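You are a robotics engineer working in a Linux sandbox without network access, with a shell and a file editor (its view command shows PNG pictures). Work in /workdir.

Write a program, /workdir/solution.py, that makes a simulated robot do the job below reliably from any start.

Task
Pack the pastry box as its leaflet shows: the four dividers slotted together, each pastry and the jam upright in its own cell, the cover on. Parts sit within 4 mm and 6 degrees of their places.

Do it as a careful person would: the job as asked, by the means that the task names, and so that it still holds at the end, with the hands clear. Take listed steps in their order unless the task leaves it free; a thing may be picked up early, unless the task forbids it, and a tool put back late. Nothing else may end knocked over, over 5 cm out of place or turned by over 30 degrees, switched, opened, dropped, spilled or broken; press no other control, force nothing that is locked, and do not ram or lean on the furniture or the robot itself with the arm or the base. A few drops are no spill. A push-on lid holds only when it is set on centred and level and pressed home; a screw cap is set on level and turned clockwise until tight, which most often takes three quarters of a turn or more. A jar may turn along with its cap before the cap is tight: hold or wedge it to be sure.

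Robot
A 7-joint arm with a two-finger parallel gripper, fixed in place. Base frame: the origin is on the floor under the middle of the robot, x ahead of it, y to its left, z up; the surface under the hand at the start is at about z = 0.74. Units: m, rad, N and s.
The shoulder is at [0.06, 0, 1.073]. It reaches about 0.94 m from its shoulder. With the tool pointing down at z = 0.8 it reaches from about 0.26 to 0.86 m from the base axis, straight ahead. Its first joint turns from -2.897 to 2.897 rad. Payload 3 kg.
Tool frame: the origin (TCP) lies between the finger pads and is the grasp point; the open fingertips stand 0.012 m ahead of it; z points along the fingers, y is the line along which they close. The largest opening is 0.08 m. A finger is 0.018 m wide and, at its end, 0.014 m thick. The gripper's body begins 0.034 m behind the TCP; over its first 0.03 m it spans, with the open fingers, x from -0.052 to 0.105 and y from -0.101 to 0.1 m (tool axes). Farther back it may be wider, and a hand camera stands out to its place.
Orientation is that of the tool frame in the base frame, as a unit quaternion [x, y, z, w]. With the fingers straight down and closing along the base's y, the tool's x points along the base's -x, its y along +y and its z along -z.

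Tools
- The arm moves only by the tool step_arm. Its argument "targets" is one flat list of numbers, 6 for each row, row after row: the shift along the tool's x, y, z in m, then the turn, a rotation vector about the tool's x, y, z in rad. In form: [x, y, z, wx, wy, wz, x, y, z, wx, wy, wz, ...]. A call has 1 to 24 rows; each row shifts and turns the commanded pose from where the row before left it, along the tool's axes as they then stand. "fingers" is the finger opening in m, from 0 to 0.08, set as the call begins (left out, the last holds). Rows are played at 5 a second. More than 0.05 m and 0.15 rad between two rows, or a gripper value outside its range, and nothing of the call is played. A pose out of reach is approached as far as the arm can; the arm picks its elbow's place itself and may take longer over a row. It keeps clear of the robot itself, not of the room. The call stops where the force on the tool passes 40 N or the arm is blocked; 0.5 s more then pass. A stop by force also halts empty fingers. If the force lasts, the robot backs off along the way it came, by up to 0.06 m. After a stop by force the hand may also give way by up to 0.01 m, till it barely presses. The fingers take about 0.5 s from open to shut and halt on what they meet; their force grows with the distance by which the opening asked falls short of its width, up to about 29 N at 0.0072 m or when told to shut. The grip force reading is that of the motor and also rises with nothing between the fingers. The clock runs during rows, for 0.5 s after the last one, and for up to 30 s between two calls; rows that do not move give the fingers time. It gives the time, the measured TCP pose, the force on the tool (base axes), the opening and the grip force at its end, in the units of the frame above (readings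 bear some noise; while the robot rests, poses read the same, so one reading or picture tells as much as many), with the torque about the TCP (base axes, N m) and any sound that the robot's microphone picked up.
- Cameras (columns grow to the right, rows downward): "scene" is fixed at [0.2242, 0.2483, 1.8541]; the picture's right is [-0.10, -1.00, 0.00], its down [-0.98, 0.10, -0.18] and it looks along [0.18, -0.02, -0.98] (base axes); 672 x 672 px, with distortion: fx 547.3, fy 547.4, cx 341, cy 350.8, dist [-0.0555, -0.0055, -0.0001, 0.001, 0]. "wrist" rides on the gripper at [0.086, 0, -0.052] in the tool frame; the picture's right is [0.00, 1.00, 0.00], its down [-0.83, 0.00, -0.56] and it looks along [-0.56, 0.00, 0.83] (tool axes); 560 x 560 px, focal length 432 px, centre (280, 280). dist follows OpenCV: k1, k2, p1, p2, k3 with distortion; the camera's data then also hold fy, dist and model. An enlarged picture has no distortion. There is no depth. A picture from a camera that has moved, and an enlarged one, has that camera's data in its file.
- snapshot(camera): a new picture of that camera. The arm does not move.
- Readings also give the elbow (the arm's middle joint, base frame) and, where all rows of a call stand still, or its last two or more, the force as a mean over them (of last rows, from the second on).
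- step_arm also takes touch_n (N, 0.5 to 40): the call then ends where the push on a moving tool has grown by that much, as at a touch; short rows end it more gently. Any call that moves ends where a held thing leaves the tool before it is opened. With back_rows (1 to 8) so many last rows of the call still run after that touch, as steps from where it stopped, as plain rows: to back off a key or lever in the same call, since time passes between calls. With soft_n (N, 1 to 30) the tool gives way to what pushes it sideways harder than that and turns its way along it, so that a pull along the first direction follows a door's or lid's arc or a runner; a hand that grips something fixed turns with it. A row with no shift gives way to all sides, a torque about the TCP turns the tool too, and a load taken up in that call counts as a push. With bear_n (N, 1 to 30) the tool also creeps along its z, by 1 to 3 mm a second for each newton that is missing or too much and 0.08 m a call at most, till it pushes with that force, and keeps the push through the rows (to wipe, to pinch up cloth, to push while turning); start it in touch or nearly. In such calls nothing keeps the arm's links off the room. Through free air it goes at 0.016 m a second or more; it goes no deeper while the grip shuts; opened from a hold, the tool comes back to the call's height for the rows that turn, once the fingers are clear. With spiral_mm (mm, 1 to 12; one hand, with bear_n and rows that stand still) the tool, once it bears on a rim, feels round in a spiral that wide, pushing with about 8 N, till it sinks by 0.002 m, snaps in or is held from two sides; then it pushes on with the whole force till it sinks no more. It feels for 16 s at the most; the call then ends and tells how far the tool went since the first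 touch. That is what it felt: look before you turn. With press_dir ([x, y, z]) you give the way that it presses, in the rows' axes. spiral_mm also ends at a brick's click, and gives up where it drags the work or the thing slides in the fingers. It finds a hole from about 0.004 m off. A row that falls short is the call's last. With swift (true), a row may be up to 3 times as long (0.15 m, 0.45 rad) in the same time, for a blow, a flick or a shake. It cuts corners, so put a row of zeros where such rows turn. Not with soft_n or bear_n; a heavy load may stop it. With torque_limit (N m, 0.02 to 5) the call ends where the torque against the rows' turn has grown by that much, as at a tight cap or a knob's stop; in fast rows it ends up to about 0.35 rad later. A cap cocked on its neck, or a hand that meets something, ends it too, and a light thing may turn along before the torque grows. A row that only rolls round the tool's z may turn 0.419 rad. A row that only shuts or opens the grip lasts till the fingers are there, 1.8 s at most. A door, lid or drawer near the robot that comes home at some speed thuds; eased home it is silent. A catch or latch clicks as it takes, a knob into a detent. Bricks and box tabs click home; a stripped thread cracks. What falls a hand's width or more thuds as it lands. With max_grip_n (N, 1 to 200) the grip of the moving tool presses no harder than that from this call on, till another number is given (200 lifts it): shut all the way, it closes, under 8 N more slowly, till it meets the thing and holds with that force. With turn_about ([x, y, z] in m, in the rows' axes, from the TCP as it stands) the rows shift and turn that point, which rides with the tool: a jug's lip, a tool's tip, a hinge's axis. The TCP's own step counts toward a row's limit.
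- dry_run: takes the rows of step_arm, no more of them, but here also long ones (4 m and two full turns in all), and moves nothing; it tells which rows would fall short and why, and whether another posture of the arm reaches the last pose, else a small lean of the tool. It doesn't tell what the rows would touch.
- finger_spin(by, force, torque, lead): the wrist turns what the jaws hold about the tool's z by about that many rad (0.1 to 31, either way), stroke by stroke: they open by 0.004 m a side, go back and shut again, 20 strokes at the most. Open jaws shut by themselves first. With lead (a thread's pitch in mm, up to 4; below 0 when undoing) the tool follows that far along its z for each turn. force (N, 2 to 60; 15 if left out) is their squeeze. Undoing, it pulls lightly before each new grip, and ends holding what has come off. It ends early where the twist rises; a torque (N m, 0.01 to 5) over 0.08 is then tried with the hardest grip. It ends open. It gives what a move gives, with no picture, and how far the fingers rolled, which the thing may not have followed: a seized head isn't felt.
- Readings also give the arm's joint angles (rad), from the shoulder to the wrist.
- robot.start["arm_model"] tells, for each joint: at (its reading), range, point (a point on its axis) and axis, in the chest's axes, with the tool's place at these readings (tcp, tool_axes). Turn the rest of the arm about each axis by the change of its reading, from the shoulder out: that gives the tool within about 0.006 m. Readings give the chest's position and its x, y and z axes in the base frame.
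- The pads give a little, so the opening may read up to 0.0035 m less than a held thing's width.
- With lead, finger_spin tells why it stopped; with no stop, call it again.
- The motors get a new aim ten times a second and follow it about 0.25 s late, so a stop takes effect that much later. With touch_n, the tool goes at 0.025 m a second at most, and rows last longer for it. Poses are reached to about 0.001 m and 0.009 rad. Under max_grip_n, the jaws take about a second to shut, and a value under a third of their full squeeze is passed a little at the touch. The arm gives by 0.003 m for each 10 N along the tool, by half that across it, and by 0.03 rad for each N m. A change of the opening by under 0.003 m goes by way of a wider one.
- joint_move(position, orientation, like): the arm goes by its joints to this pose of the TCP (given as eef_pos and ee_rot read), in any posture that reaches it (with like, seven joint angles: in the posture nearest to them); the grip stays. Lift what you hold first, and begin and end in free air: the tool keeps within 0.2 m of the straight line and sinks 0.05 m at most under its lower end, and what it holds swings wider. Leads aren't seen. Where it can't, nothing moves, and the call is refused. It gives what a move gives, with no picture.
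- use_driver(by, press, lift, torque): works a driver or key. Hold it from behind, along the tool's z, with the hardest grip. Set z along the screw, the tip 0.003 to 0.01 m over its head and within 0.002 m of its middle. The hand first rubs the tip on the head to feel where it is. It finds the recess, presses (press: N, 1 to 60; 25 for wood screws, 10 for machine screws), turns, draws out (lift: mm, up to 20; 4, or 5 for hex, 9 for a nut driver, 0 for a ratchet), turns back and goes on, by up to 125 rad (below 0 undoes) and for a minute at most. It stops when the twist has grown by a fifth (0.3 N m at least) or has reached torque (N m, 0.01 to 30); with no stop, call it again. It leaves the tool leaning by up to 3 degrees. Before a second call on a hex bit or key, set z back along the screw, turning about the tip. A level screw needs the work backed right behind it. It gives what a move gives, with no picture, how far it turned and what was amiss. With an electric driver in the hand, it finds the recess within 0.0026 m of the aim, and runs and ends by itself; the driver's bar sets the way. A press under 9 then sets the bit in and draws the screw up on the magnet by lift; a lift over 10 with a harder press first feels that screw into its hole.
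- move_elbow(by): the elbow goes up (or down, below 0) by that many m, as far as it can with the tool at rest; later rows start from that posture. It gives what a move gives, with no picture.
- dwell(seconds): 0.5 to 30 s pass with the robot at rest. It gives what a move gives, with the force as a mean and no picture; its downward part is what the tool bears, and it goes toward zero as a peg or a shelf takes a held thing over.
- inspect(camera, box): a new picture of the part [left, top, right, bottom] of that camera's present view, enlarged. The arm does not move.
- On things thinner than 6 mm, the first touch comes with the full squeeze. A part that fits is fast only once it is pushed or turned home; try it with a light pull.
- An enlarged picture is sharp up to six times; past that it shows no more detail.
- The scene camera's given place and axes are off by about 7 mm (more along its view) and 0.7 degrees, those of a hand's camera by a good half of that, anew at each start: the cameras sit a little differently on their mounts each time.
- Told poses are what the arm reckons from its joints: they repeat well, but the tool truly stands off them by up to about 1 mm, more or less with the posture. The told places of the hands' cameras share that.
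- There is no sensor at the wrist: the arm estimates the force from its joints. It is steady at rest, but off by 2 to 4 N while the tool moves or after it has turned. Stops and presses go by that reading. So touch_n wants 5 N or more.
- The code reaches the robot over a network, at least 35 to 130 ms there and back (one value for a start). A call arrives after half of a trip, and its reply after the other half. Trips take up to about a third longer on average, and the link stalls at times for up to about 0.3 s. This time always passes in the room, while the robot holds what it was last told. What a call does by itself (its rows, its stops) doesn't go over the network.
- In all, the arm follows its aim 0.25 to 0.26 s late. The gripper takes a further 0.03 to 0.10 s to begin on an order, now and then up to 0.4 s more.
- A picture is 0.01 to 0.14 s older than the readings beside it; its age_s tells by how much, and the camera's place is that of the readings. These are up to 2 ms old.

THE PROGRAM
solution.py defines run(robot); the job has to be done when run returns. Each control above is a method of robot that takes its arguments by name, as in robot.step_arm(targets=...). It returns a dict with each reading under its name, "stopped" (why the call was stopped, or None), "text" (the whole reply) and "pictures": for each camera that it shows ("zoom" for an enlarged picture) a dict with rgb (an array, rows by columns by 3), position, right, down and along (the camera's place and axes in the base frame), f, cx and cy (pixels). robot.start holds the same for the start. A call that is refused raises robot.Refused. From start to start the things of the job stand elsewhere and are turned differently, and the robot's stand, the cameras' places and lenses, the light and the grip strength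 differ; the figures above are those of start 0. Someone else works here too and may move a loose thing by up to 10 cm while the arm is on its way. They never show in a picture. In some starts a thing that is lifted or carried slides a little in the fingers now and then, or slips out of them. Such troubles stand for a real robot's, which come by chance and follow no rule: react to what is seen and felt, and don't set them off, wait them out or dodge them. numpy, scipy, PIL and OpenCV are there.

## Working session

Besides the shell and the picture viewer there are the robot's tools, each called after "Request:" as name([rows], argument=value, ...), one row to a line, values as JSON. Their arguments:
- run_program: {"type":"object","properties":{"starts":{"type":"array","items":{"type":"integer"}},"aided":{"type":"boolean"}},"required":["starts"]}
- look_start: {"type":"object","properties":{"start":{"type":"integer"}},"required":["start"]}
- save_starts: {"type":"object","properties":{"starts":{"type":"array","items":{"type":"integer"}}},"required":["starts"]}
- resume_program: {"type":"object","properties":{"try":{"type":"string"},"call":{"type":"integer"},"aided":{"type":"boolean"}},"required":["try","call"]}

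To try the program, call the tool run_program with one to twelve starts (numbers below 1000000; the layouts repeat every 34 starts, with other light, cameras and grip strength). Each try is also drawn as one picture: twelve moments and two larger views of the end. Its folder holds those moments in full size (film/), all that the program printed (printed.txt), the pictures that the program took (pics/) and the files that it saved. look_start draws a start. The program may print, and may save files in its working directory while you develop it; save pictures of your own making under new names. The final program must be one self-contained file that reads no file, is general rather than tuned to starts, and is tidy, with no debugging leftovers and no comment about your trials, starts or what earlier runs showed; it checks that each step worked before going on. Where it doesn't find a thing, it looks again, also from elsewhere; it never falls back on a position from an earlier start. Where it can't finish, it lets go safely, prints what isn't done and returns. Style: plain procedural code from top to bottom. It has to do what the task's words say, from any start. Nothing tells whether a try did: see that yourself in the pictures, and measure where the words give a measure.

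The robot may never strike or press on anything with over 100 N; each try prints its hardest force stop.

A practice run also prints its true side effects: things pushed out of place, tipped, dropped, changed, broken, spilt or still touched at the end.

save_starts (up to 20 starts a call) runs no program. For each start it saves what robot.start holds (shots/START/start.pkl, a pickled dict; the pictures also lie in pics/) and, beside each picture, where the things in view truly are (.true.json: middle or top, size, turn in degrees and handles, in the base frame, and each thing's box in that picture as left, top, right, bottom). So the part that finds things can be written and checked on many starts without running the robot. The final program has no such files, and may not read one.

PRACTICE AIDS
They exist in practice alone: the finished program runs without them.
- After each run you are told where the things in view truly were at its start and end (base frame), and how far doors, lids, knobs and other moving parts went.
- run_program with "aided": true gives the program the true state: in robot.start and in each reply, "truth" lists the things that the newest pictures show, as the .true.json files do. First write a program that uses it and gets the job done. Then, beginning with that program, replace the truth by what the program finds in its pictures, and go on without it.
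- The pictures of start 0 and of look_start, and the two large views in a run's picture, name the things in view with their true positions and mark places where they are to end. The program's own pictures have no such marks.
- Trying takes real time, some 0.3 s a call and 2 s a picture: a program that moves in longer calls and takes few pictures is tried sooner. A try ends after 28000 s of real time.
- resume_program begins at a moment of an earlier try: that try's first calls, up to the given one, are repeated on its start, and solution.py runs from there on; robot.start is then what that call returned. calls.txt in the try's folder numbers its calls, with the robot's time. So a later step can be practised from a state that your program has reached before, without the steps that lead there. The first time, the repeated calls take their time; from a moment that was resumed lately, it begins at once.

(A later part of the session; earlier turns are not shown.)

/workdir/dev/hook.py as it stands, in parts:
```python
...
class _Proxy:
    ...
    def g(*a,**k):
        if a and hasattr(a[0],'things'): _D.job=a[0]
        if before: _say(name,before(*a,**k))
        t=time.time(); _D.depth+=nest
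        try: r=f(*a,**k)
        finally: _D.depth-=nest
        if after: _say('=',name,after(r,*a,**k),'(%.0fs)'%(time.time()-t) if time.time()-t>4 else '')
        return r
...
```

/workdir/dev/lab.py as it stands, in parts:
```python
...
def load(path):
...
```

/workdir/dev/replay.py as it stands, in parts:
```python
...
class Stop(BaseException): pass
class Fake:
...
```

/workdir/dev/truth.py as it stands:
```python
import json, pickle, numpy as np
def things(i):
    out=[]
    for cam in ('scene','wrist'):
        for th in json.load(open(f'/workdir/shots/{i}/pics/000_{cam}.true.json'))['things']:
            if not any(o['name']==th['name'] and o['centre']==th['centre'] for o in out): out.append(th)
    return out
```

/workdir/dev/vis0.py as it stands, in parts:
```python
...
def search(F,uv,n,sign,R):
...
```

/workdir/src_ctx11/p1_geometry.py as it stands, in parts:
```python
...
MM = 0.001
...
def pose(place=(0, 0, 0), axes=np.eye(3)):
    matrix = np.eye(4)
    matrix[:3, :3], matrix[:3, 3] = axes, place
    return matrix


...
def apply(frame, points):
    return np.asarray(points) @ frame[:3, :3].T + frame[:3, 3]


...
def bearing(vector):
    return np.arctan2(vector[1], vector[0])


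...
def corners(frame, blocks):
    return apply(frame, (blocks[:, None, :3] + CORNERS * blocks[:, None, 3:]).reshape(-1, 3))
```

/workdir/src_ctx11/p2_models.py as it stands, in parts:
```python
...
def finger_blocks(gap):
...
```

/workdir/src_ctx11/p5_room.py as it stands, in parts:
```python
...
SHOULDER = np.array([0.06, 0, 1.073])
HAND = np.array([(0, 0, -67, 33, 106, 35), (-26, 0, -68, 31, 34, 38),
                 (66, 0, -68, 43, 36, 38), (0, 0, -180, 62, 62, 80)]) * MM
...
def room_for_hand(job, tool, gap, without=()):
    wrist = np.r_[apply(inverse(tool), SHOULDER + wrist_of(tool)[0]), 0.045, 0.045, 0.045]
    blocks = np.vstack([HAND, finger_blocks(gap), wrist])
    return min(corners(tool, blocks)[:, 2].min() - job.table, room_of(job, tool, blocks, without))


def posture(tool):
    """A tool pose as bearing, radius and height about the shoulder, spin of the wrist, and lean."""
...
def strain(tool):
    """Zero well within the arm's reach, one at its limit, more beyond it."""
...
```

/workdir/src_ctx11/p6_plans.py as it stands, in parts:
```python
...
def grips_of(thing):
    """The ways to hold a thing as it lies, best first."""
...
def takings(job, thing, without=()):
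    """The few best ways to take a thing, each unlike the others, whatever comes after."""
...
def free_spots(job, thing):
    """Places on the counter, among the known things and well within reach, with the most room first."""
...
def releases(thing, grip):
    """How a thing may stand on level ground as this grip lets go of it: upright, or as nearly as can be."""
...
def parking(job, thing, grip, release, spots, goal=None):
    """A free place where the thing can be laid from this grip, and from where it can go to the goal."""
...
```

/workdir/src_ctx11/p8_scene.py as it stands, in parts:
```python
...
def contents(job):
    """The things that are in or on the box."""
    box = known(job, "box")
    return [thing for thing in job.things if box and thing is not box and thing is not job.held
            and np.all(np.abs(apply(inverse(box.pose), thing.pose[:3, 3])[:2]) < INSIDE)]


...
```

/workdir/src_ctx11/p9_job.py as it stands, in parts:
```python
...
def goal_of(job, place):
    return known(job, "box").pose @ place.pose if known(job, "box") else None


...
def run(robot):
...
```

```bash
cd /workdir && for s in 16 21; do echo == $s; grep -n -E "pick_up|STOP|WAYOUT|hold |fill|check_laid|found" runs/024_start$s/debug.txt | awk -F: '{print $2 $3}' | awk '$1>200' | cut -c1-190 | head -70; done
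```

```text
== 16
201  375   hold swirl@[544 437 795] m0.74 s0.79 err[0 -1 0] gap 40.6 
204  380   hold swirl@[544 436 747] m0.74 s0.79 err[-0 -1 0] gap 40.6 
207  383   = check_laid swirl@[545 437 743] m0.71 s0.90 err[1 -0 0] misfit 0.44 off [1.6 0.7 0.0] -0.0 
207  383 fill 6 chocolate roll ---------- real 499s
210  391   pick_up choco@[644 288 741] m0.87 s0.99 err[1 0 -0] -1deg u0 tip23 across0 lean0 spin-1.5 r0.65 cost2.6 gap63 
218  405     refit take_hold True choco@[644 288 741] m0.78 s0.68 err[0 -0 -0] -1deg moved 0.6 1.3
218  405     WAYOUT [4.0 0.0 0.0]
219  406     STOP stopped in row 4 the held thing left the tool; the commanded pose is  [0.6485 0.2877 0.7874] [0.8 1.7 0.5] 0.0344
220  408   = pick_up False gap 5.0 (15s)
236  442   found choco@[647 288 741] m0.80 s1.00 err[-0 0 -0] -2deg 
236  442 fill 6 chocolate roll ---------- real 559s
239  453   pick_up choco@[647 288 741] m0.89 s0.99 err[0 -0 -0] -2deg u0 tip23 across0 lean0 spin-1.5 r0.65 cost2.7 gap63 
247  466     refit take_hold True choco@[646 288 741] m0.75 s0.69 err[0 -0 -0] -1deg moved 0.6 0.1
248  468   = pick_up True gap 45.4 (12s)
253  482   hold choco@[586 390 795] m0.75 s0.69 err[-0 -1 1] -1deg gap 45.4 
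256  486   hold choco@[585 391 751] m0.75 s0.69 err[-1 -0 0] -1deg gap 45.4 
259  489   = check_laid choco@[586 391 743] m0.80 s1.00 err[0 0 1] -1deg misfit 0.09 off [-0.1 0.3 0.0] -0.2 
259  489 fill 7 brioche ---------- real 599s
263  498   pick_up brioc@[481 106 740] m0.88 s1.00 err[0 0 1] u0 tip27 across0 lean0 spin1.3 r0.43 cost0.0 gap34 
271  511     refit take_hold True brioc@[480 105 740] m0.67 s0.73 err[-1 -1 -0] moved 1.0 0.0
272  512   = pick_up True gap 17.9 (11s)
274  516   hold brioc@[461 448 797] m0.67 s0.73 err[-1 0 -0] tilt1 gap 17.9 
277  520   hold brioc@[462 447 744] m0.67 s0.73 err[-0 0 0] gap 17.9 
280  523   = check_laid brioc@[462 447 743] m0.77 s1.00 err[0 0 1] misfit 0.15 off [0.6 0.1 0.0] 0.0 
280  523 fill 8 jam ---------- real 629s
286  533   pick_up jam@[565 16 740] m0.83 s0.96 err[1 0 0] u0 tip22 across105 lean0 spin0.2 r0.51 cost0.0 gap56 
294  546     refit take_hold None jam@[564 17 740] m0.71 s0.45 err[0 1 0] moved 0.0 0.0
295  547   = pick_up True gap 38.4 (10s)
297  551   hold jam@[504 401 794] m0.71 s0.45 err[0 0 -0] gap 38.4 
299  555   STOP stopped in row 4 the force on the tool changed by as much as was aske [0.5039 0.4001 0.7773] [0.8 -0.4 2.1] 0.0384
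300  555   hold jam@[504 400 743] m0.71 s0.45 err[0 0 0] gap 38.4 
303  558   = check_laid jam@[504 400 743] m0.85 s0.88 err[-0 -0 0] misfit 0.40 off [1.0 -1.3 0.0] 0.0 
303  558 fill 9 brioche ---------- real 657s
306  564   pick_up brioc@[429 252 740] m0.86 s1.00 err[-0 0 1] u0 tip27 across0 lean0 spin1.0 r0.45 cost0.0 gap34 
314  576     refit take_hold True brioc@[429 251 740] m0.71 s0.73 err[0 -1 1] moved 0.7 0.0
315  578   = pick_up True gap 18.1 (12s)
317  581   hold brioc@[546 356 794] m0.71 s0.73 err[0 -0 -0] gap 18.1 
320  586   hold brioc@[546 355 743] m0.71 s0.73 err[0 -0 -0] gap 18.1 
326  593   = check_laid brioc@[547 355 743] m0.83 s1.00 err[1 -0 1] misfit 0.07 off [0.2 -0.1 0.0] -0.0 (4s)
326  593 fill 10 chocolate roll ---------- real 688s
329  597   pick_up choco@[579 219 741] m0.84 s1.00 err[0 1 -0] -1deg u0 tip23 across0 lean0 spin1.3 r0.56 cost2.9 gap58 
337  610     refit take_hold True choco@[579 218 741] m0.82 s0.77 err[0 0 -0] -2deg moved 0.4 1.3
337  610     WAYOUT [2.8 -2.8 0.0]
338  611     STOP stopped in row 4 the held thing left the tool; the commanded pose is  [0.5834 0.2162 0.7895] [0.1 0.4 0.4] 0.0344
339  613   = pick_up False gap 5.0 (13s)
355  644   found choco@[581 217 741] m0.83 s1.00 err[1 0 -0] -1deg 
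355  644 fill 5 swirl ---------- real 734s
355  644 fill 5 swirl ---------- real 738s
355  644 fill 5 swirl ---------- real 743s
355  644 fill 5 swirl ---------- real 747s
355  644 fill 10 chocolate roll ---------- real 752s
358  672   pick_up choco@[581 218 741] m0.85 s0.99 err[1 1 -0] -1deg u0 tip23 across0 lean0 spin1.4 r0.56 cost2.4 gap63 
366  684     refit take_hold True choco@[581 217 741] m0.83 s0.77 err[1 0 -0] -2deg moved 0.5 1.5
366  684     WAYOUT [4.0 0.0 0.0]
367  686     STOP stopped in row 5 the held thing left the tool; the commanded pose is  [0.5855 0.2185 0.8023] [-0.2 0.5 -3.0] 0.0342
368  688   = pick_up False gap 4.5 (13s)
388  723   found choco@[583 217 741] m0.84 s1.00 err[0 -0 -0] -0deg 
388  723 fill 10 chocolate roll ---------- real 818s
391  736   pick_up choco@[584 217 741] m0.87 s0.99 err[1 0 -0] -0deg u0 tip13 across0 lean0 spin1.4 r0.57 cost2.3 gap63 
399  750     refit take_hold True choco@[584 216 741] m0.84 s0.81 err[1 -1 -0] -2deg moved 0.7 0.1
400  751   = pick_up True gap 46.9 (15s)
402  757   hold choco@[422 412 795] m0.84 s0.81 err[0 0 -0] -1deg gap 46.9 
405  761   hold choco@[423 412 754] m0.84 s0.81 err[1 1 0] -2deg gap 46.9 
408  764   = check_laid choco@[423 412 743] m0.76 s0.96 err[1 -0 1] -2deg misfit 0.08 off [0.3 -0.0 0.0] -0.4 
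408  764 fill 11 swirl ---------- real 856s
412  774   pick_up swirl@[679 92 741] m0.80 s1.00 err[0 -0 0] u0 tip18 across30 lean0 spin1.9 r0.63 cost0.5 gap57 
420  787     refit take_hold True swirl@[680 91 741] m0.67 s0.81 err[1 -1 0] moved 0.6 0.0
421  788   = pick_up True gap 38.9 (12s)
422  790   STOP stopped in row 2 the held thing left the tool; the commanded pose is  [0.6790 0.0933 0.8262] [0.6 -0.5 -0.6] 0.0238
441  825   found swirl@[678 92 741] m0.85 s1.00 err[-0 0 0] 
== 21
201  392   pick_up brioc@[564 134 742] m0.73 s1.00 err[0 1 0] u0 tip27 across0 lean0 spin1.3 r0.52 cost0.0 gap34 
209  405     refit take_hold True brioc@[564 133 742] m0.71 s0.73 err[-0 -0 0] moved 1.0 0.0
210  407   = pick_up True gap 17.8 (13s)
212  410   hold brioc@[478 302 795] m0.71 s0.73 err[0 1 0] gap 17.8 
215  415   hold brioc@[478 302 743] m0.71 s0.73 err[-0 1 -0] gap 17.8 
218  418   = check_laid brioc@[477 301 743] m0.77 s1.00 err[-1 0 1] misfit 0.24 off [-0.9 0.2 -0.0] 0.0 
218  418 fill 8 jam ---------- real 516s
222  427   pick_up jam@[459 59 740] m0.79 s0.97 err[1 -1 0] u0 tip22 across0 lean0 spin-1.7 r0.40 cost0.0 gap56 
230  441     refit take_hold True jam@[459 61 740] m0.79 s0.72 err[1 1 0] moved 1.4 0.0
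231  443   = pick_up True gap 38.3 (14s)
233  446   hold jam@[492 364 796] m0.79 s0.72 err[1 1 1] gap 38.3 
236  451   hold jam@[493 365 743] m0.79 s0.72 err[1 1 0] gap 38.3 
239  454   = check_laid jam@[492 366 743] m0.75 s0.89 err[-0 2 0] misfit 0.32 off [0.9 0.9 -0.0] -0.0 
239  454 fill 9 brioche ---------- real 552s
242  461   pick_up brioc@[541 -19 740] m0.87 s1.00 err[0 -0 1] u0 tip27 across0 lean0 spin-1.5 r0.48 cost0.0 gap34 
250  474     refit take_hold True brioc@[542 -18 740] m0.75 s0.72 err[2 1 -0] moved 1.2 0.0
251  476   = pick_up True gap 18.0 (10s)
253  481   hold brioc@[507 425 796] m0.75 s0.72 err[1 1 -0] gap 18.0 
256  485   hold brioc@[507 426 744] m0.75 s0.72 err[0 1 0] gap 18.0 
259  489   = check_laid brioc@[507 426 743] m0.77 s0.91 err[-0 2 1] misfit 0.23 off [0.0 0.9 0.0] -0.0 
259  489 fill 10 chocolate roll ---------- real 579s
262  496   pick_up choco@[758 103 742] m0.85 s0.99 err[2 0 0] -1deg u0 tip23 across0 lean0 spin-1.2 r0.71 cost2.4 gap63 
270  509     refit take_hold True choco@[757 105 742] m0.83 s0.77 err[1 2 0] -2deg tilt1 moved 0.8 1.2
270  509     WAYOUT [-5.7 5.7 0.0]
271  511     STOP stopped in row 4 the held thing left the tool; the commanded pose is  [0.7532 0.1091 0.7840] [1.3 0.7 0.9] 0.0347
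272  513   = pick_up False gap 0.0 (13s)
292  555   found choco@[752 106 742] m0.78 s1.00 err[0 1 0] -2deg 
292  555 fill 10 chocolate roll ---------- real 633s
296  571   pick_up choco@[753 106 742] m0.87 s1.00 err[1 1 0] -0deg u0 tip23 across0 lean0 spin1.8 r0.70 cost2.1 gap63 
304  585     refit take_hold True choco@[752 106 742] m0.78 s0.76 err[-0 1 0] -2deg moved 0.2 2.7
304  585     WAYOUT [0.0 4.0 0.0]
305  587     STOP stopped in row 5 the held thing left the tool; the commanded pose is  [0.7539 0.1099 0.8012] [-2.6 0.1 0.6] 0.0347
306  588   = pick_up False gap 0.0 (13s)
322  621   found choco@[753 107 742] m0.76 s1.00 err[1 1 0] -2deg 
322  621 fill 10 chocolate roll ---------- real 685s
325  632   pick_up choco@[753 107 742] m0.87 s1.00 err[1 1 0] -1deg u0 tip23 across0 lean0 spin1.8 r0.70 cost2.2 gap63 
333  646     refit take_hold True choco@[752 106 742] m0.78 s0.76 err[-0 1 0] -2deg moved 0.5 2.8
333  646     WAYOUT [0.0 4.0 0.0]
334  648     STOP stopped in row 4 the held thing left the tool; the commanded pose is  [0.7533 0.1106 0.7887] [1.4 0.6 1.3] 0.0344
335  649   = pick_up False gap 3.1 (13s)
353  685   found choco@[752 109 741] m0.76 s1.00 err[1 1 -1] -2deg 
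353  685 fill 10 chocolate roll ---------- real 739s
356  697   pick_up choco@[752 109 741] m0.88 s0.99 err[1 0 -1] -1deg u0 tip23 across0 lean2 spin1.8 r0.70 cost2.7 gap63 
364  711     refit take_hold True choco@[751 110 741] m0.81 s0.78 err[-0 2 -1] -3deg moved 1.1 1.7
364  711     WAYOUT [0.0 4.0 0.0]
365  712   = pick_up True gap 45.7 (14s)
367  716   hold choco@[530 291 795] m0.81 s0.78 err[1 1 0] -2deg tilt11 gap 45.7 
370  721   hold choco@[529 290 746] m0.81 s0.78 err[1 2 -0] -2deg tilt11 gap 45.7 
373  724   = check_laid choco@[531 288 743] m0.76 s0.99 err[-1 1 1] -1deg misfit 0.71 off [-1.7 -2.3 -0.0] 0.5 
373  724 fill 11 swirl ---------- real 775s
377  737   pick_up swirl@[315 239 740] m0.84 s0.98 err[1 0 0] u0 tip18 across120 lean12 spin-0.2 r0.35 cost0.9 gap57 
385  755     refit take_hold True swirl@[313 239 740] m0.86 s0.79 err[-1 1 0] moved 0.7 0.0
386  757   = pick_up True gap 40.5 (16s)
388  761   hold swirl@[546 351 794] m0.86 s0.79 err[-0 1 0] gap 40.5 
391  765   hold swirl@[544 352 749] m0.86 s0.79 err[-1 1 0] gap 40.5 
394  769   = check_laid swirl@[545 352 743] m0.81 s1.00 err[-0 1 0] misfit 0.19 off [0.7 -0.4 0.0] 0.0 
394  769 fill 12 croissant ---------- real 823s
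397  774   pick_up crois@[660 236 742] m0.81 s1.00 err[1 1 1] 1deg u0 tip14 across90 lean0 spin-1.0 r0.64 cost1.0 gap53 
405  788     refit take_hold True crois@[659 238 742] m0.75 s0.80 err[-0 2 1] -0deg moved 1.3 0.7
406  790   = pick_up True gap 36.7 (13s)
408  795   hold crois@[560 412 795] m0.75 s0.80 err[-0 2 1] -1deg gap 36.7 
411  799   hold crois@[559 412 753] m0.75 s0.80 err[-0 1 0] -0deg gap 36.7 
414  802   = check_laid crois@[558 413 743] m0.83 s0.94 err[-1 2 0] 0deg misfit 0.17 off [-0.4 0.6 0.0] 1.0 
422  817 fill 10 chocolate roll ---------- real 866s
425  823   pick_up choco@[532 287 743] m0.88 s1.00 err[0 0 1] -1deg u0 tip23 across0 lean0 spin2.4 r0.55 cost4.3 gap58 
433  836     refit take_hold True choco@[532 288 743] m0.70 s0.60 err[-1 1 -0] -2deg tilt1 moved 0.8 2.5
434  838     STOP stopped in row 5 the held thing left the tool; the commanded pose is  [0.5326 0.2896 0.8035] [-0.4 0.4 3.2] 0.0326
435  840   = pick_up False gap 0.0 (15s)
470  918   found choco@[519 291 762] m0.59 s1.00 err[2 1 1] -6deg TUMBLED99
470  918 fill 10 chocolate roll ---------- real 953s
```

```bash
cd /workdir && tail -32 runs/024_start27/debug.txt | cut -c1-170; echo; tail -30 runs/024_start32/debug.txt | cut -c1-170; cat dev/replay.py; cat dev/lab.py
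```

```text
328  601   refit check_box True box@[437 396 740] m0.83 s0.23 err[-0 -1 -0] 0deg moved 0.7 0.1
331  605   hold swirl@[397 362 747] m0.69 s0.76 err[-0 1 0] gap 40.6 
331  605   = lower True drop 4.2 off [0.2 0.2 0.4] F [1.1 2.3 0.2] (5s)
334  608     refit stands True box@[437 396 740] m0.87 s0.27 err[-0 -1 -0] 0deg moved 0.4 0.2
334  608     refit stands True swirl@[397 360 743] m0.76 s0.86 err[-1 -1 -0] moved 1.6 0.0
334  608   = check_laid swirl@[397 360 743] m0.76 s0.86 err[-1 -1 -0] misfit 0.32 off [1.0 -0.8 0.0] 0.0 
334  608 fill 12 croissant ---------- real 691s
334  608   = side_step False 
334  608 fill 12 croissant ---------- real 692s
334  608   = side_step False 
334  608 fill 12 croissant ---------- real 693s
334  608   = side_step False 
334  608 fill 12 croissant ---------- real 696s
334  608   = side_step False 
334  608 fill 12 croissant ---------- real 698s
334  608   = side_step False 
334  608 fill 12 croissant ---------- real 700s
334  608   = side_step False 
334  608 fill 12 croissant ---------- real 701s
334  608   = side_step False 
334  608 fill 12 croissant ---------- real 702s
334  608   = side_step False 
334  608 fill 12 croissant ---------- real 703s
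334  608   = side_step False 
334  608 fill 12 croissant ---------- real 704s
334  608   = side_step False 
334  608 fill 12 croissant ---------- real 705s
334  608   = side_step False 
334  608 fill 12 croissant ---------- real 706s
334  608   = side_step False 
334  608 TRUTH ? 'types.SimpleNamespace' object has no attribute 'last'
334  608 END real 707s

290  564   = lower True drop 0.0 off [0.1 0.0 0.3] F [0.1 -0.3 0.8] (6s)
293  567     refit stands True box@[538 281 740] m0.72 s0.34 err[0 -1 0] 0deg moved 0.1 0.0
293  567     refit stands True brioc@[564 339 743] m0.79 s0.96 err[1 -1 1] moved 0.0 0.0
293  567   = check_laid brioc@[564 339 743] m0.79 s0.96 err[1 -1 1] misfit 0.05 off [0.1 -0.2 0.0] 0.0 
293  567 fill 10 chocolate roll ---------- real 620s
293  567   = side_step False 
293  567 fill 10 chocolate roll ---------- real 620s
293  567   = side_step False 
293  567 fill 10 chocolate roll ---------- real 621s
293  567   = side_step False 
293  567 fill 10 chocolate roll ---------- real 621s
293  567   = side_step False 
293  567 fill 10 chocolate roll ---------- real 622s
293  567   = side_step False 
293  567 fill 10 chocolate roll ---------- real 622s
293  567   = side_step False 
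293  567 fill 10 chocolate roll ---------- real 623s
293  567   = side_step False 
293  567 fill 10 chocolate roll ---------- real 623s
293  567   = side_step False 
293  567 fill 10 chocolate roll ---------- real 624s
293  567   = side_step False 
293  567 fill 10 chocolate roll ---------- real 624s
293  567   = side_step False 
293  567 fill 10 chocolate roll ---------- real 625s
293  567   = side_step False 
293  567 fill 10 chocolate roll ---------- real 625s
293  567   = side_step False 
293  567 TRUTH ? 'types.SimpleNamespace' object has no attribute 'last'
293  567 END real 626s
# usage: exec after lab.py; replay(run_dir, stop_at_call) -> job at that call (raises Stop inside)
class Stop(BaseException): pass
class Fake:
    replay=1
    class Refused(Exception): pass
    def __init__(s,d,stop=10**9):
        s.L=pickle.load(open(d+'/calls.pkl','rb')); s.i=0; s.stop=stop; s.start=s.full(s.L[0][2])
    def full(s,r):
        r=dict(r); r['pictures']={k:dict(p,rgb=cv2.imdecode(p['rgb'],1)) for k,p in r.get('pictures',{}).items()}; return r
    def __getattr__(s,name):
        def call(**k):
            s.i+=1
            if s.i>s.stop or s.i>=len(s.L): raise Stop()
            n,k0,r=s.L[s.i]
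            if n!=name: print('DIVERGED at',s.i,n,name); raise Stop()
            return s.full(r)
        return call
def rundir(x): return '/workdir/runs/'+x if os.path.isdir('/workdir/runs/'+x) else sorted(glob.glob('/workdir/runs/%s*'%x))[-1] if not os.path.isdir(x) else x
def views_of(d):
    """dict call number -> view (with rgb, truth)"""
    L=pickle.load(open(rundir(d)+'/calls.pkl','rb')); V={}; last=L[0][2]
    for i,(n,k,r) in enumerate(L):
        if 'eef_pos' in r: last=r
        if n=='snapshot' and 'wrist' in r['pictures']:
            p=dict(r['pictures']['wrist']); p['rgb']=cv2.imdecode(p['rgb'],1)
            v=new_view(p,last['eef_pos'],last['finger_gap']); v.rgb=p['rgb']; v.truth=r.get('truth'); v.n=i; V[i]=v
    return V
def job_of(d,V=None):
    """job calibrated from the run's first views, using truth for the box's start"""
    V=V or views_of(d); first=[V[k] for k in sorted(V)[:13]]
    T=[]
    for v in first:
        for t in v.truth or []:
            if not any(t['name']==u['name'] and np.linalg.norm(np.array(t['centre'])-u['centre'])<.003 for u in T): T.append(t)
    T=true_things(T); box=[t for t in T if t.kind=='box'][0]
    job=SimpleNamespace(mount=MOUNT.copy(),things=[],doubt=.004,table=.74,mistakes=[],held=None,lost=[],neutral=np.median([v.usual for v in first[:5]],axis=0))
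    b=new_thing('box',box.pose.copy()); job.q=calibrate(job,b,first); job.doubt=.001; job.box=b
    return job,V,T
import glob, pickle, sys, time, os
for _f in sorted(glob.glob('/workdir/src/p*.py')): exec(compile(open(_f).read(),_f,'exec'))
np.set_printoptions(precision=4,suppress=True,linewidth=200)
NAMES={'pastry box':'box','box cover':'cover','pastry pan':'pan','leaflet':'leaflet','long divider':'long divider','short divider':'short divider','mini chocolate roll':'chocolate roll','mini cinnamon swirl':'swirl','mini croissant':'croissant','mini brioche':'brioche','mini jam pot':'jam'}
def true_things(truth):
    out=[]
    for t in truth:
        k=NAMES.get(t['name'])
        if not k: continue
        c=np.array(t['centre']); R=turn(np.radians(t['yaw'])*Z)
        if k in DIVIDERS:
            P=pose(c,R@turn(np.pi/2*X) if 45<t['tilt']<135 else R)
        elif k=='leaflet': P=pose([c[0],c[1],.74]-R[:,1]*.0965,R)@MODELS[k].rests[0]
        else: P=pose([c[0],c[1],t['foot_top_z'][0]],R)
        out.append(new_thing(k,P))
    S=sorted([t for t in out if t.kind=='short divider'],key=lambda t:np.hypot(t.pose[0,3]-.06,t.pose[1,3]))
    if len(S)==2 and abs(spread(S[0].pose,S[1].pose)-.03)<.003 and S[0].pose[2,3]<.7525:
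        y=unit(S[1].pose[:3,3]-S[0].pose[:3,3]); a=bearing(S[0].pose[:3,0]); y2=level(a+np.pi/2)
        if y2@y<0: y2=-y2
        c=(S[0].pose[:3,3]+S[1].pose[:3,3])/2-.03*y2; c[2]=.74
        out.append(new_thing('rack',pose(c,np.c_[np.cross(y2,Z),y2,Z])))
    return out
def load(path):
    L=pickle.load(open(path,'rb')); V=[]; T=[]
    for l in L:
        for t in l['truth'] or []:
            if not any(t['name']==u['name'] and np.linalg.norm(np.array(t['centre'])-u['centre'])<.003 for u in T): T.append(t)
        if l['tag']=='scene' or l['pic']['position'][2]>1.35: continue
        v=new_view(l['pic'],l['pose'][0],l['gap']); v.tag=l['tag']; v.rgb=l['pic']['rgb']; V.append(v)
    job=SimpleNamespace(mount=MOUNT.copy(),things=[],doubt=.004,table=.74,mistakes=[],neutral=np.median([v.usual[1] for v in V if v.tag=='survey'] or [.17]))
    return job,V,true_things(T)
def calibrated(path):
    job,V,T=load(path); box=[t for t in T if t.kind=='box'][0]; b=new_thing('box',box.pose.copy())
    job.q=calibrate(job,b,[v for v in V if v.tag in('cal','survey')]); job.doubt=.001; job.table=b.pose[2,3]; job.box=b
    return job,V,T
def draw(job,view,things,scale=1,crop=None,size=None,base=None):
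    im=(view.rgb if base is None else base)[:,:,::-1].copy(); o=np.zeros(2)
    if crop is not None:
        c=project(job,view,crop[0][None])[0]; r=crop[1]*view.f/np.linalg.norm(crop[0]-eye(job,view)[:3,3]); scale=size/(2*r); o=c-r
        im=cv2.warpAffine(im,np.array([[scale,0,-o[0]*scale],[0,scale,-o[1]*scale]]),(size,size),flags=cv2.INTER_CUBIC)
    elif scale!=1: im=cv2.warpAffine(im,np.array([[scale,0,0],[0,scale,0.]]),(int(560*scale),)*2,flags=cv2.INTER_LINEAR)
    for t in things:
        rows=visible_edges(job,t,view); ok=in_sight(job,view,rows[:,:3],t)
        for p in (project(job,view,rows[ok,:3])-o)*scale: cv2.circle(im,tuple(np.int32(p*8)),8,(255,255,0),-1,cv2.LINE_AA,3)
    return im
def sheet(path,ims,cols):
    ims=list(ims)
    while len(ims)%cols: ims.append(np.zeros_like(ims[0]))
    cv2.imwrite(path,np.vstack([np.hstack(ims[i:i+cols]) for i in range(0,len(ims),cols)]))
def label(im,s):
    cv2.putText(im,s,(3,13),0,0.45,(255,255,255),1,cv2.LINE_AA); return im
def err(t,u):
    per=MODELS[t.kind].period
    return np.round(np.r_[(t.pose[:3,3]-u.pose[:3,3])*1000,np.degrees(wrap(bearing(t.pose[:3,0])-bearing(u.pose[:3,0]),per)) if per else 0],1)
exec(open('/workdir/dev/replay.py').read())
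```

```bash
cd /workdir && cat > dev/t55.py <<'EOF'
import glob,re,collections
S=collections.defaultdict(lambda:[0,0,0,0])
for f in sorted(glob.glob('/workdir/runs/0[12]*/debug.txt')):
    if '023_' in f: continue
    L=open(f).read().split('\n'); key=None
    for l in L:
        m=re.search(r' pick_up (\w+).* tip(-?\d+) across(\d+) lean(\d+)',l)
        if m and '= pick_up' not in l:
            k=m.group(1); a=int(m.group(3)); a=min(a,180-a)
            key=(k,int(m.group(2)),a if k in('choco','crois') else 0,'T' if 'TUMBLED' in l else ''); stage=1; S[key][0]+=1
        if key and '= pick_up' in l: stage=2
        if key and 'held thing left' in l: S[key][stage]+=1
        if key and 'CHANGED' in l and float(l.split('CHANGED')[1])>2: S[key][3]+=1
for k in sorted(S): print(k,S[k])
EOF
python dev/t55.py
```

```text
Traceback (most recent call last):
  File "/workdir/dev/t55.py", line 13, in <module>
    if key and 'CHANGED' in l and float(l.split('CHANGED')[1])>2: S[key][3]+=1
                                  ~~~~~^^^^^^^^^^^^^^^^^^^^^^^
ValueError: could not convert string to float: ' 4.5 11.8'
```

```bash
cd /workdir && cat > dev/t56.py <<'EOF'
exec(open('dev/lab.py').read())
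d=sys.argv[1]
J=[]
_nm=next_move
def next_move(job,place):
    r=_nm(job,place)
    if r is None:
        job.robot=None; job.gripped=None
        for t in job.things+job.lost: t.tag=id(t)
        pickle.dump((job,place),open('/tmp/job_%s.pkl'%d,'wb')); raise Stop()
    return r
try: run(Fake('runs/'+d))
except Stop: print('stopped')
EOF
(timeout 570 python dev/t56.py 024_start27 & timeout 570 python dev/t56.py 024_start32; wait); ls -la /tmp/job_*
```

```text
stopped
stopped
-rw-r--r-- 1 agent agent 13429 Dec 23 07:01 /tmp/job_024_start27.pkl
-rw-r--r-- 1 agent agent 13086 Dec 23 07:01 /tmp/job_024_start32.pkl
```

```bash
cd /workdir && sed -i "s/float(l.split('CHANGED')\[1\])/float(l.split('CHANGED')[1].split()[0])/" dev/t55.py && python dev/t55.py; cat > dev/t57.py <<'EOF'
exec(open('dev/lab.py').read())
for d in sys.argv[1:]:
    job,place=pickle.load(open('/tmp/job_%s.pkl'%d,'rb'))
    print(d,place.kind,[(t.kind,np.round(t.pose[:3,3],3),round(np.degrees(bearing(t.pose[:3,0])))) for t in job.things if t not in contents(job)])
    for t in job.things:
        if t.kind==place.kind and t not in contents(job):
            print('r',np.hypot(*(t.pose[:2,3]-SHOULDER[:2])), 'side',np.degrees(bearing(t.pose[:3,3]-SHOULDER)))
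            P=takings(job,t); print(len(P),[(round(p.cost,1)) for p in P])
            ok=[g for g in grips_of(t) if strain(t.pose@g.pose)<=1]; print('reachable',len(ok))
            print(sorted([round(room_for_hand(job,t.pose@g.pose,g.width+.007,[t])*1000,1) for g in ok])[-10:])
            S=free_spots(job,t); print('spots',[np.round(s[:2,3],2) for s in S])
            for p in P:
                R=releases(t,p.grip); print([(round(r.cost,2),round(r.drop*1000)) for r in R[:3]])
                print(parking(job,t,p.grip,R[0],S,None) is not None,parking(job,t,p.grip,R[0],S,goal_of(job,place)) is not None)
EOF
python dev/t57.py 024_start27 024_start32
```

```text
('brioc', 27, 0, '') [104, 0, 1, 4]
('choco', -2, 90, 'T') [1, 0, 0, 0]
('choco', 3, 0, 'T') [1, 0, 0, 1]
('choco', 5, 0, 'T') [1, 0, 0, 0]
('choco', 5, 45, 'T') [1, 0, 0, 0]
('choco', 5, 90, 'T') [2, 0, 0, 0]
('choco', 6, 0, 'T') [1, 0, 0, 0]
('choco', 6, 45, 'T') [1, 0, 0, 0]
('choco', 7, 6, 'T') [1, 0, 0, 0]
('choco', 8, 0, 'T') [1, 0, 0, 0]
('choco', 8, 3, 'T') [1, 0, 0, 0]
('choco', 9, 0, 'T') [2, 0, 0, 0]
('choco', 10, 0, 'T') [1, 0, 0, 1]
('choco', 10, 70, '') [1, 0, 0, 0]
('choco', 10, 90, 'T') [1, 0, 0, 0]
('choco', 11, 90, '') [41, 1, 2, 0]
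('choco', 13, 0, '') [16, 0, 1, 2]
('choco', 15, 45, '') [1, 0, 0, 0]
('choco', 17, 0, '') [5, 0, 0, 0]
('choco', 17, 90, '') [22, 4, 3, 1]
('choco', 20, 0, '') [22, 0, 3, 3]
('choco', 23, 0, '') [14, 8, 0, 0]
('cover', 55, 0, '') [37, 0, 0, 0]
('crois', 1, 65, 'T') [1, 1, 0, 0]
('crois', 5, 15, '') [1, 0, 0, 0]
('crois', 5, 30, '') [3, 1, 0, 0]
('crois', 6, 5, 'T') [1, 0, 0, 0]
('crois', 7, 45, '') [2, 0, 0, 0]
('crois', 14, 60, '') [2, 0, 0, 0]
('crois', 14, 70, '') [2, 0, 0, 0]
('crois', 14, 90, '') [77, 2, 4, 4]
('crois', 16, 90, '') [50, 0, 1, 13]
('jam', 8, 0, 'T') [4, 0, 0, 0]
('jam', 13, 0, 'T') [1, 0, 0, 0]
('jam', 15, 0, 'T') [1, 0, 0, 0]
('jam', 17, 0, 'T') [2, 0, 0, 0]
('jam', 22, 0, '') [53, 0, 1, 5]
('jam', 32, 0, '') [4, 0, 0, 1]
('long', -5, 0, '') [17, 0, 0, 0]
('long', -5, 0, 'T') [2, 0, 0, 0]
('long', -1, 0, '') [84, 0, 0, 1]
('short', -5, 0, '') [69, 0, 0, 4]
('short', -1, 0, '') [40, 0, 0, 0]
('swirl', 18, 0, '') [65, 0, 1, 2]
('swirl', 21, 0, '') [28, 0, 0, 8]
('swirl', 22, 0, '') [8, 0, 0, 0]
024_start27 croissant [('box', array([0.437, 0.396, 0.74 ]), -49), ('leaflet', array([0.57 , 0.591, 0.74 ]), -47), ('cover', array([0.209, 0.532, 0.74 ]), 40), ('pan', array([0.617, 0.21 , 0.74 ]), 135), ('croissant', array([0.796, 0.426, 0.74 ]), -141), ('rack', array([0.325, 0.678, 0.74 ]), 135)]
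r 0.8508447040122431 side 30.053164904044557
0 []
reachable 477
[np.float64(-5.0), np.float64(-4.4), np.float64(-4.3), np.float64(-4.2), np.float64(-4.0), np.float64(-4.0), np.float64(-3.6), np.float64(-3.0), np.float64(-2.6), np.float64(-0.9)]
spots [array([0.63, 0.25]), array([0.62, 0.44]), array([0.59, 0.47]), array([0.64, 0.22]), array([0.6 , 0.24]), array([0.57, 0.49]), array([0.61, 0.21]), array([0.55, 0.52]), array([0.52, 0.54]), array([0.65, 0.26]), array([0.68, 0.4 ]), array([0.61, 0.28])]
024_start32 chocolate roll [('box', array([0.538, 0.281, 0.74 ]), 66), ('leaflet', array([0.692, 0.434, 0.74 ]), -43), ('cover', array([0.342, 0.409, 0.74 ]), 46), ('pan', array([0.724, 0.105, 0.74 ]), 135), ('chocolate roll', array([0.908, 0.162, 0.74 ]), -5), ('croissant', array([0.658, 0.162, 0.741]), 173), ('swirl', array([0.603, 0.095, 0.741]), 0), ('rack', array([0.432, 0.572, 0.74 ]), 135)]
r 0.8631396597138272 side 10.828318814818243
0 []
reachable 211
[np.float64(-5.8), np.float64(-5.8), np.float64(-5.7), np.float64(-5.7), np.float64(-3.9), np.float64(-3.9), np.float64(-3.9), np.float64(-3.3), np.float64(-2.6), np.float64(-2.5)]
spots [array([0.79, 0.12]), array([0.75, 0.15]), array([0.76, 0.11]), array([0.73, 0.11]), array([0.75, 0.18]), array([0.73, 0.14]), array([0.78, 0.15]), array([0.72, 0.33]), array([0.67, 0.1 ]), array([0.7, 0.1]), array([0.72, 0.17]), array([0.55, 0.47])]
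```

```bash
cd /workdir && cat >> dev/t57.py <<'EOF'
            rows=[]
            for g in grips_of(t):
                tool=t.pose@g.pose; s=strain(tool)
                if s>1.5: continue
                rs={o.kind:room_for_hand(job,tool,g.width+.007,[u for u in job.things if u is not o]) for o in job.things if o is not t}
                k=min(rs,key=rs.get); st=posture(tool); tip=apply(g.pose,7*MM*Z)
                rows.append((round(rs[k]*1000,1),k if rs[k]<corners(tool,np.vstack([HAND,finger_blocks(g.width+.007)]))[:,2].min()-job.table-1e-6 else 'table',round(s,2),round(g.cost,1),'tip%d ac%d'%(round(tip[2]/MM-5),round(np.degrees(bearing(g.pose[:3,1])))%180),np.round(np.degrees(st[4:6])),round(st[3],1)))
            for r in sorted([r for r in rows if r[0]>0],key=lambda r:r[2])[:8]: print(r)
            print()
            for r in sorted([r for r in rows if r[2]<=1],key=lambda r:-r[0])[:8]: print(r)
EOF
python dev/t57.py 024_start27 024_start32 | grep -v -E "^spots|^024"; python - <<'EOF'
exec(open('dev/lab.py').read()); exec(open('dev/truth.py').read())
for i in (27,32): print([(t['name'],t['centre'],t['yaw']) for t in things(i) if t['name']=='leaflet'])
EOF
```

```text
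r 0.8508447040122431 side 30.053164904044557
0 []
reachable 477
[np.float64(-5.0), np.float64(-4.4), np.float64(-4.3), np.float64(-4.2), np.float64(-4.0), np.float64(-4.0), np.float64(-3.6), np.float64(-3.0), np.float64(-2.6), np.float64(-0.9)]
(np.float64(2.7), 'leaflet', np.float64(1.13), 3.2, 'tip14 ac120', array([ 15., -19.]), np.float64(0.7))
(np.float64(1.4), 'table', np.float64(1.14), 3.5, 'tip7 ac135', array([ 34., -24.]), np.float64(-2.2))

(np.float64(-0.9), 'leaflet', np.float64(0.75), 3.7, 'tip14 ac120', array([ 10., -23.]), np.float64(0.7))
(np.float64(-2.6), 'leaflet', np.float64(0.51), 2.8, 'tip16 ac90', array([ 18., -40.]), np.float64(3.2))
(np.float64(-3.0), 'leaflet', np.float64(0.57), 2.4, 'tip16 ac90', array([ 13., -47.]), np.float64(3.2))
(np.float64(-3.6), 'leaflet', np.float64(0.51), 2.2, 'tip14 ac90', array([ 18., -40.]), np.float64(3.2))
(np.float64(-4.0), 'leaflet', np.float64(0.57), 1.8, 'tip14 ac90', array([ 13., -47.]), np.float64(3.2))
(np.float64(-4.0), 'table', np.float64(0.43), 3.2, 'tip16 ac90', array([ 24., -31.]), np.float64(3.2))
(np.float64(-4.2), 'leaflet', np.float64(0.8), 3.9, 'tip7 ac120', array([ 10., -23.]), np.float64(0.7))
(np.float64(-4.3), 'table', np.float64(0.64), 3.0, 'tip16 ac90', array([ 18., -46.]), np.float64(3.2))
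r 0.8631396597138272 side 10.828318814818243
0 []
reachable 211
[np.float64(-5.8), np.float64(-5.8), np.float64(-5.7), np.float64(-5.7), np.float64(-3.9), np.float64(-3.9), np.float64(-3.9), np.float64(-3.3), np.float64(-2.6), np.float64(-2.5)]
(np.float64(2.4), 'pan', np.float64(1.05), 2.6, 'tip10 ac110', array([  2., -24.]), np.float64(3.2))
(np.float64(2.0), 'pan', np.float64(1.05), 3.0, 'tip10 ac110', array([  2., -24.]), np.float64(0.1))
(np.float64(1.9), 'table', np.float64(1.11), 3.2, 'tip10 ac110', array([  8., -23.]), np.float64(3.2))
(np.float64(0.2), 'table', np.float64(1.11), 3.5, 'tip10 ac110', array([  8., -23.]), np.float64(0.1))
(np.float64(1.3), 'pan', np.float64(1.26), 3.6, 'tip23 ac0', array([ -6., -20.]), np.float64(-1.8))
(np.float64(1.3), 'pan', np.float64(1.26), 3.6, 'tip23 ac0', array([ -6., -20.]), np.float64(1.3))
(np.float64(1.1), 'pan', np.float64(1.3), 1.2, 'tip11 ac90', array([-13., -21.]), np.float64(2.9))
(np.float64(3.0), 'table', np.float64(1.45), 3.8, 'tip15 ac155', array([  0., -18.]), np.float64(0.9))

(np.float64(-2.5), 'pan', np.float64(0.98), 4.2, 'tip23 ac0', array([ 18., -26.]), np.float64(-1.8))
(np.float64(-2.6), 'pan', np.float64(0.98), 1.2, 'tip11 ac90', array([ -0., -25.]), np.float64(2.8))
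(np.float64(-3.3), 'pan', np.float64(0.54), 3.4, 'tip10 ac110', array([  9., -33.]), np.float64(3.2))
(np.float64(-3.9), 'pan', np.float64(0.84), 4.2, 'tip23 ac0', array([ -7., -26.]), np.float64(-1.8))
(np.float64(-3.9), 'pan', np.float64(0.84), 4.2, 'tip23 ac0', array([ -7., -26.]), np.float64(1.3))
(np.float64(-3.9), 'pan', np.float64(0.78), 4.3, 'tip15 ac135', array([  0., -28.]), np.float64(0.6))
(np.float64(-5.7), 'pan', np.float64(0.65), 4.4, 'tip23 ac0', array([  5., -29.]), np.float64(-1.8))
(np.float64(-5.7), 'pan', np.float64(0.65), 4.6, 'tip23 ac0', array([  5., -29.]), np.float64(1.3))
[]
[]
```

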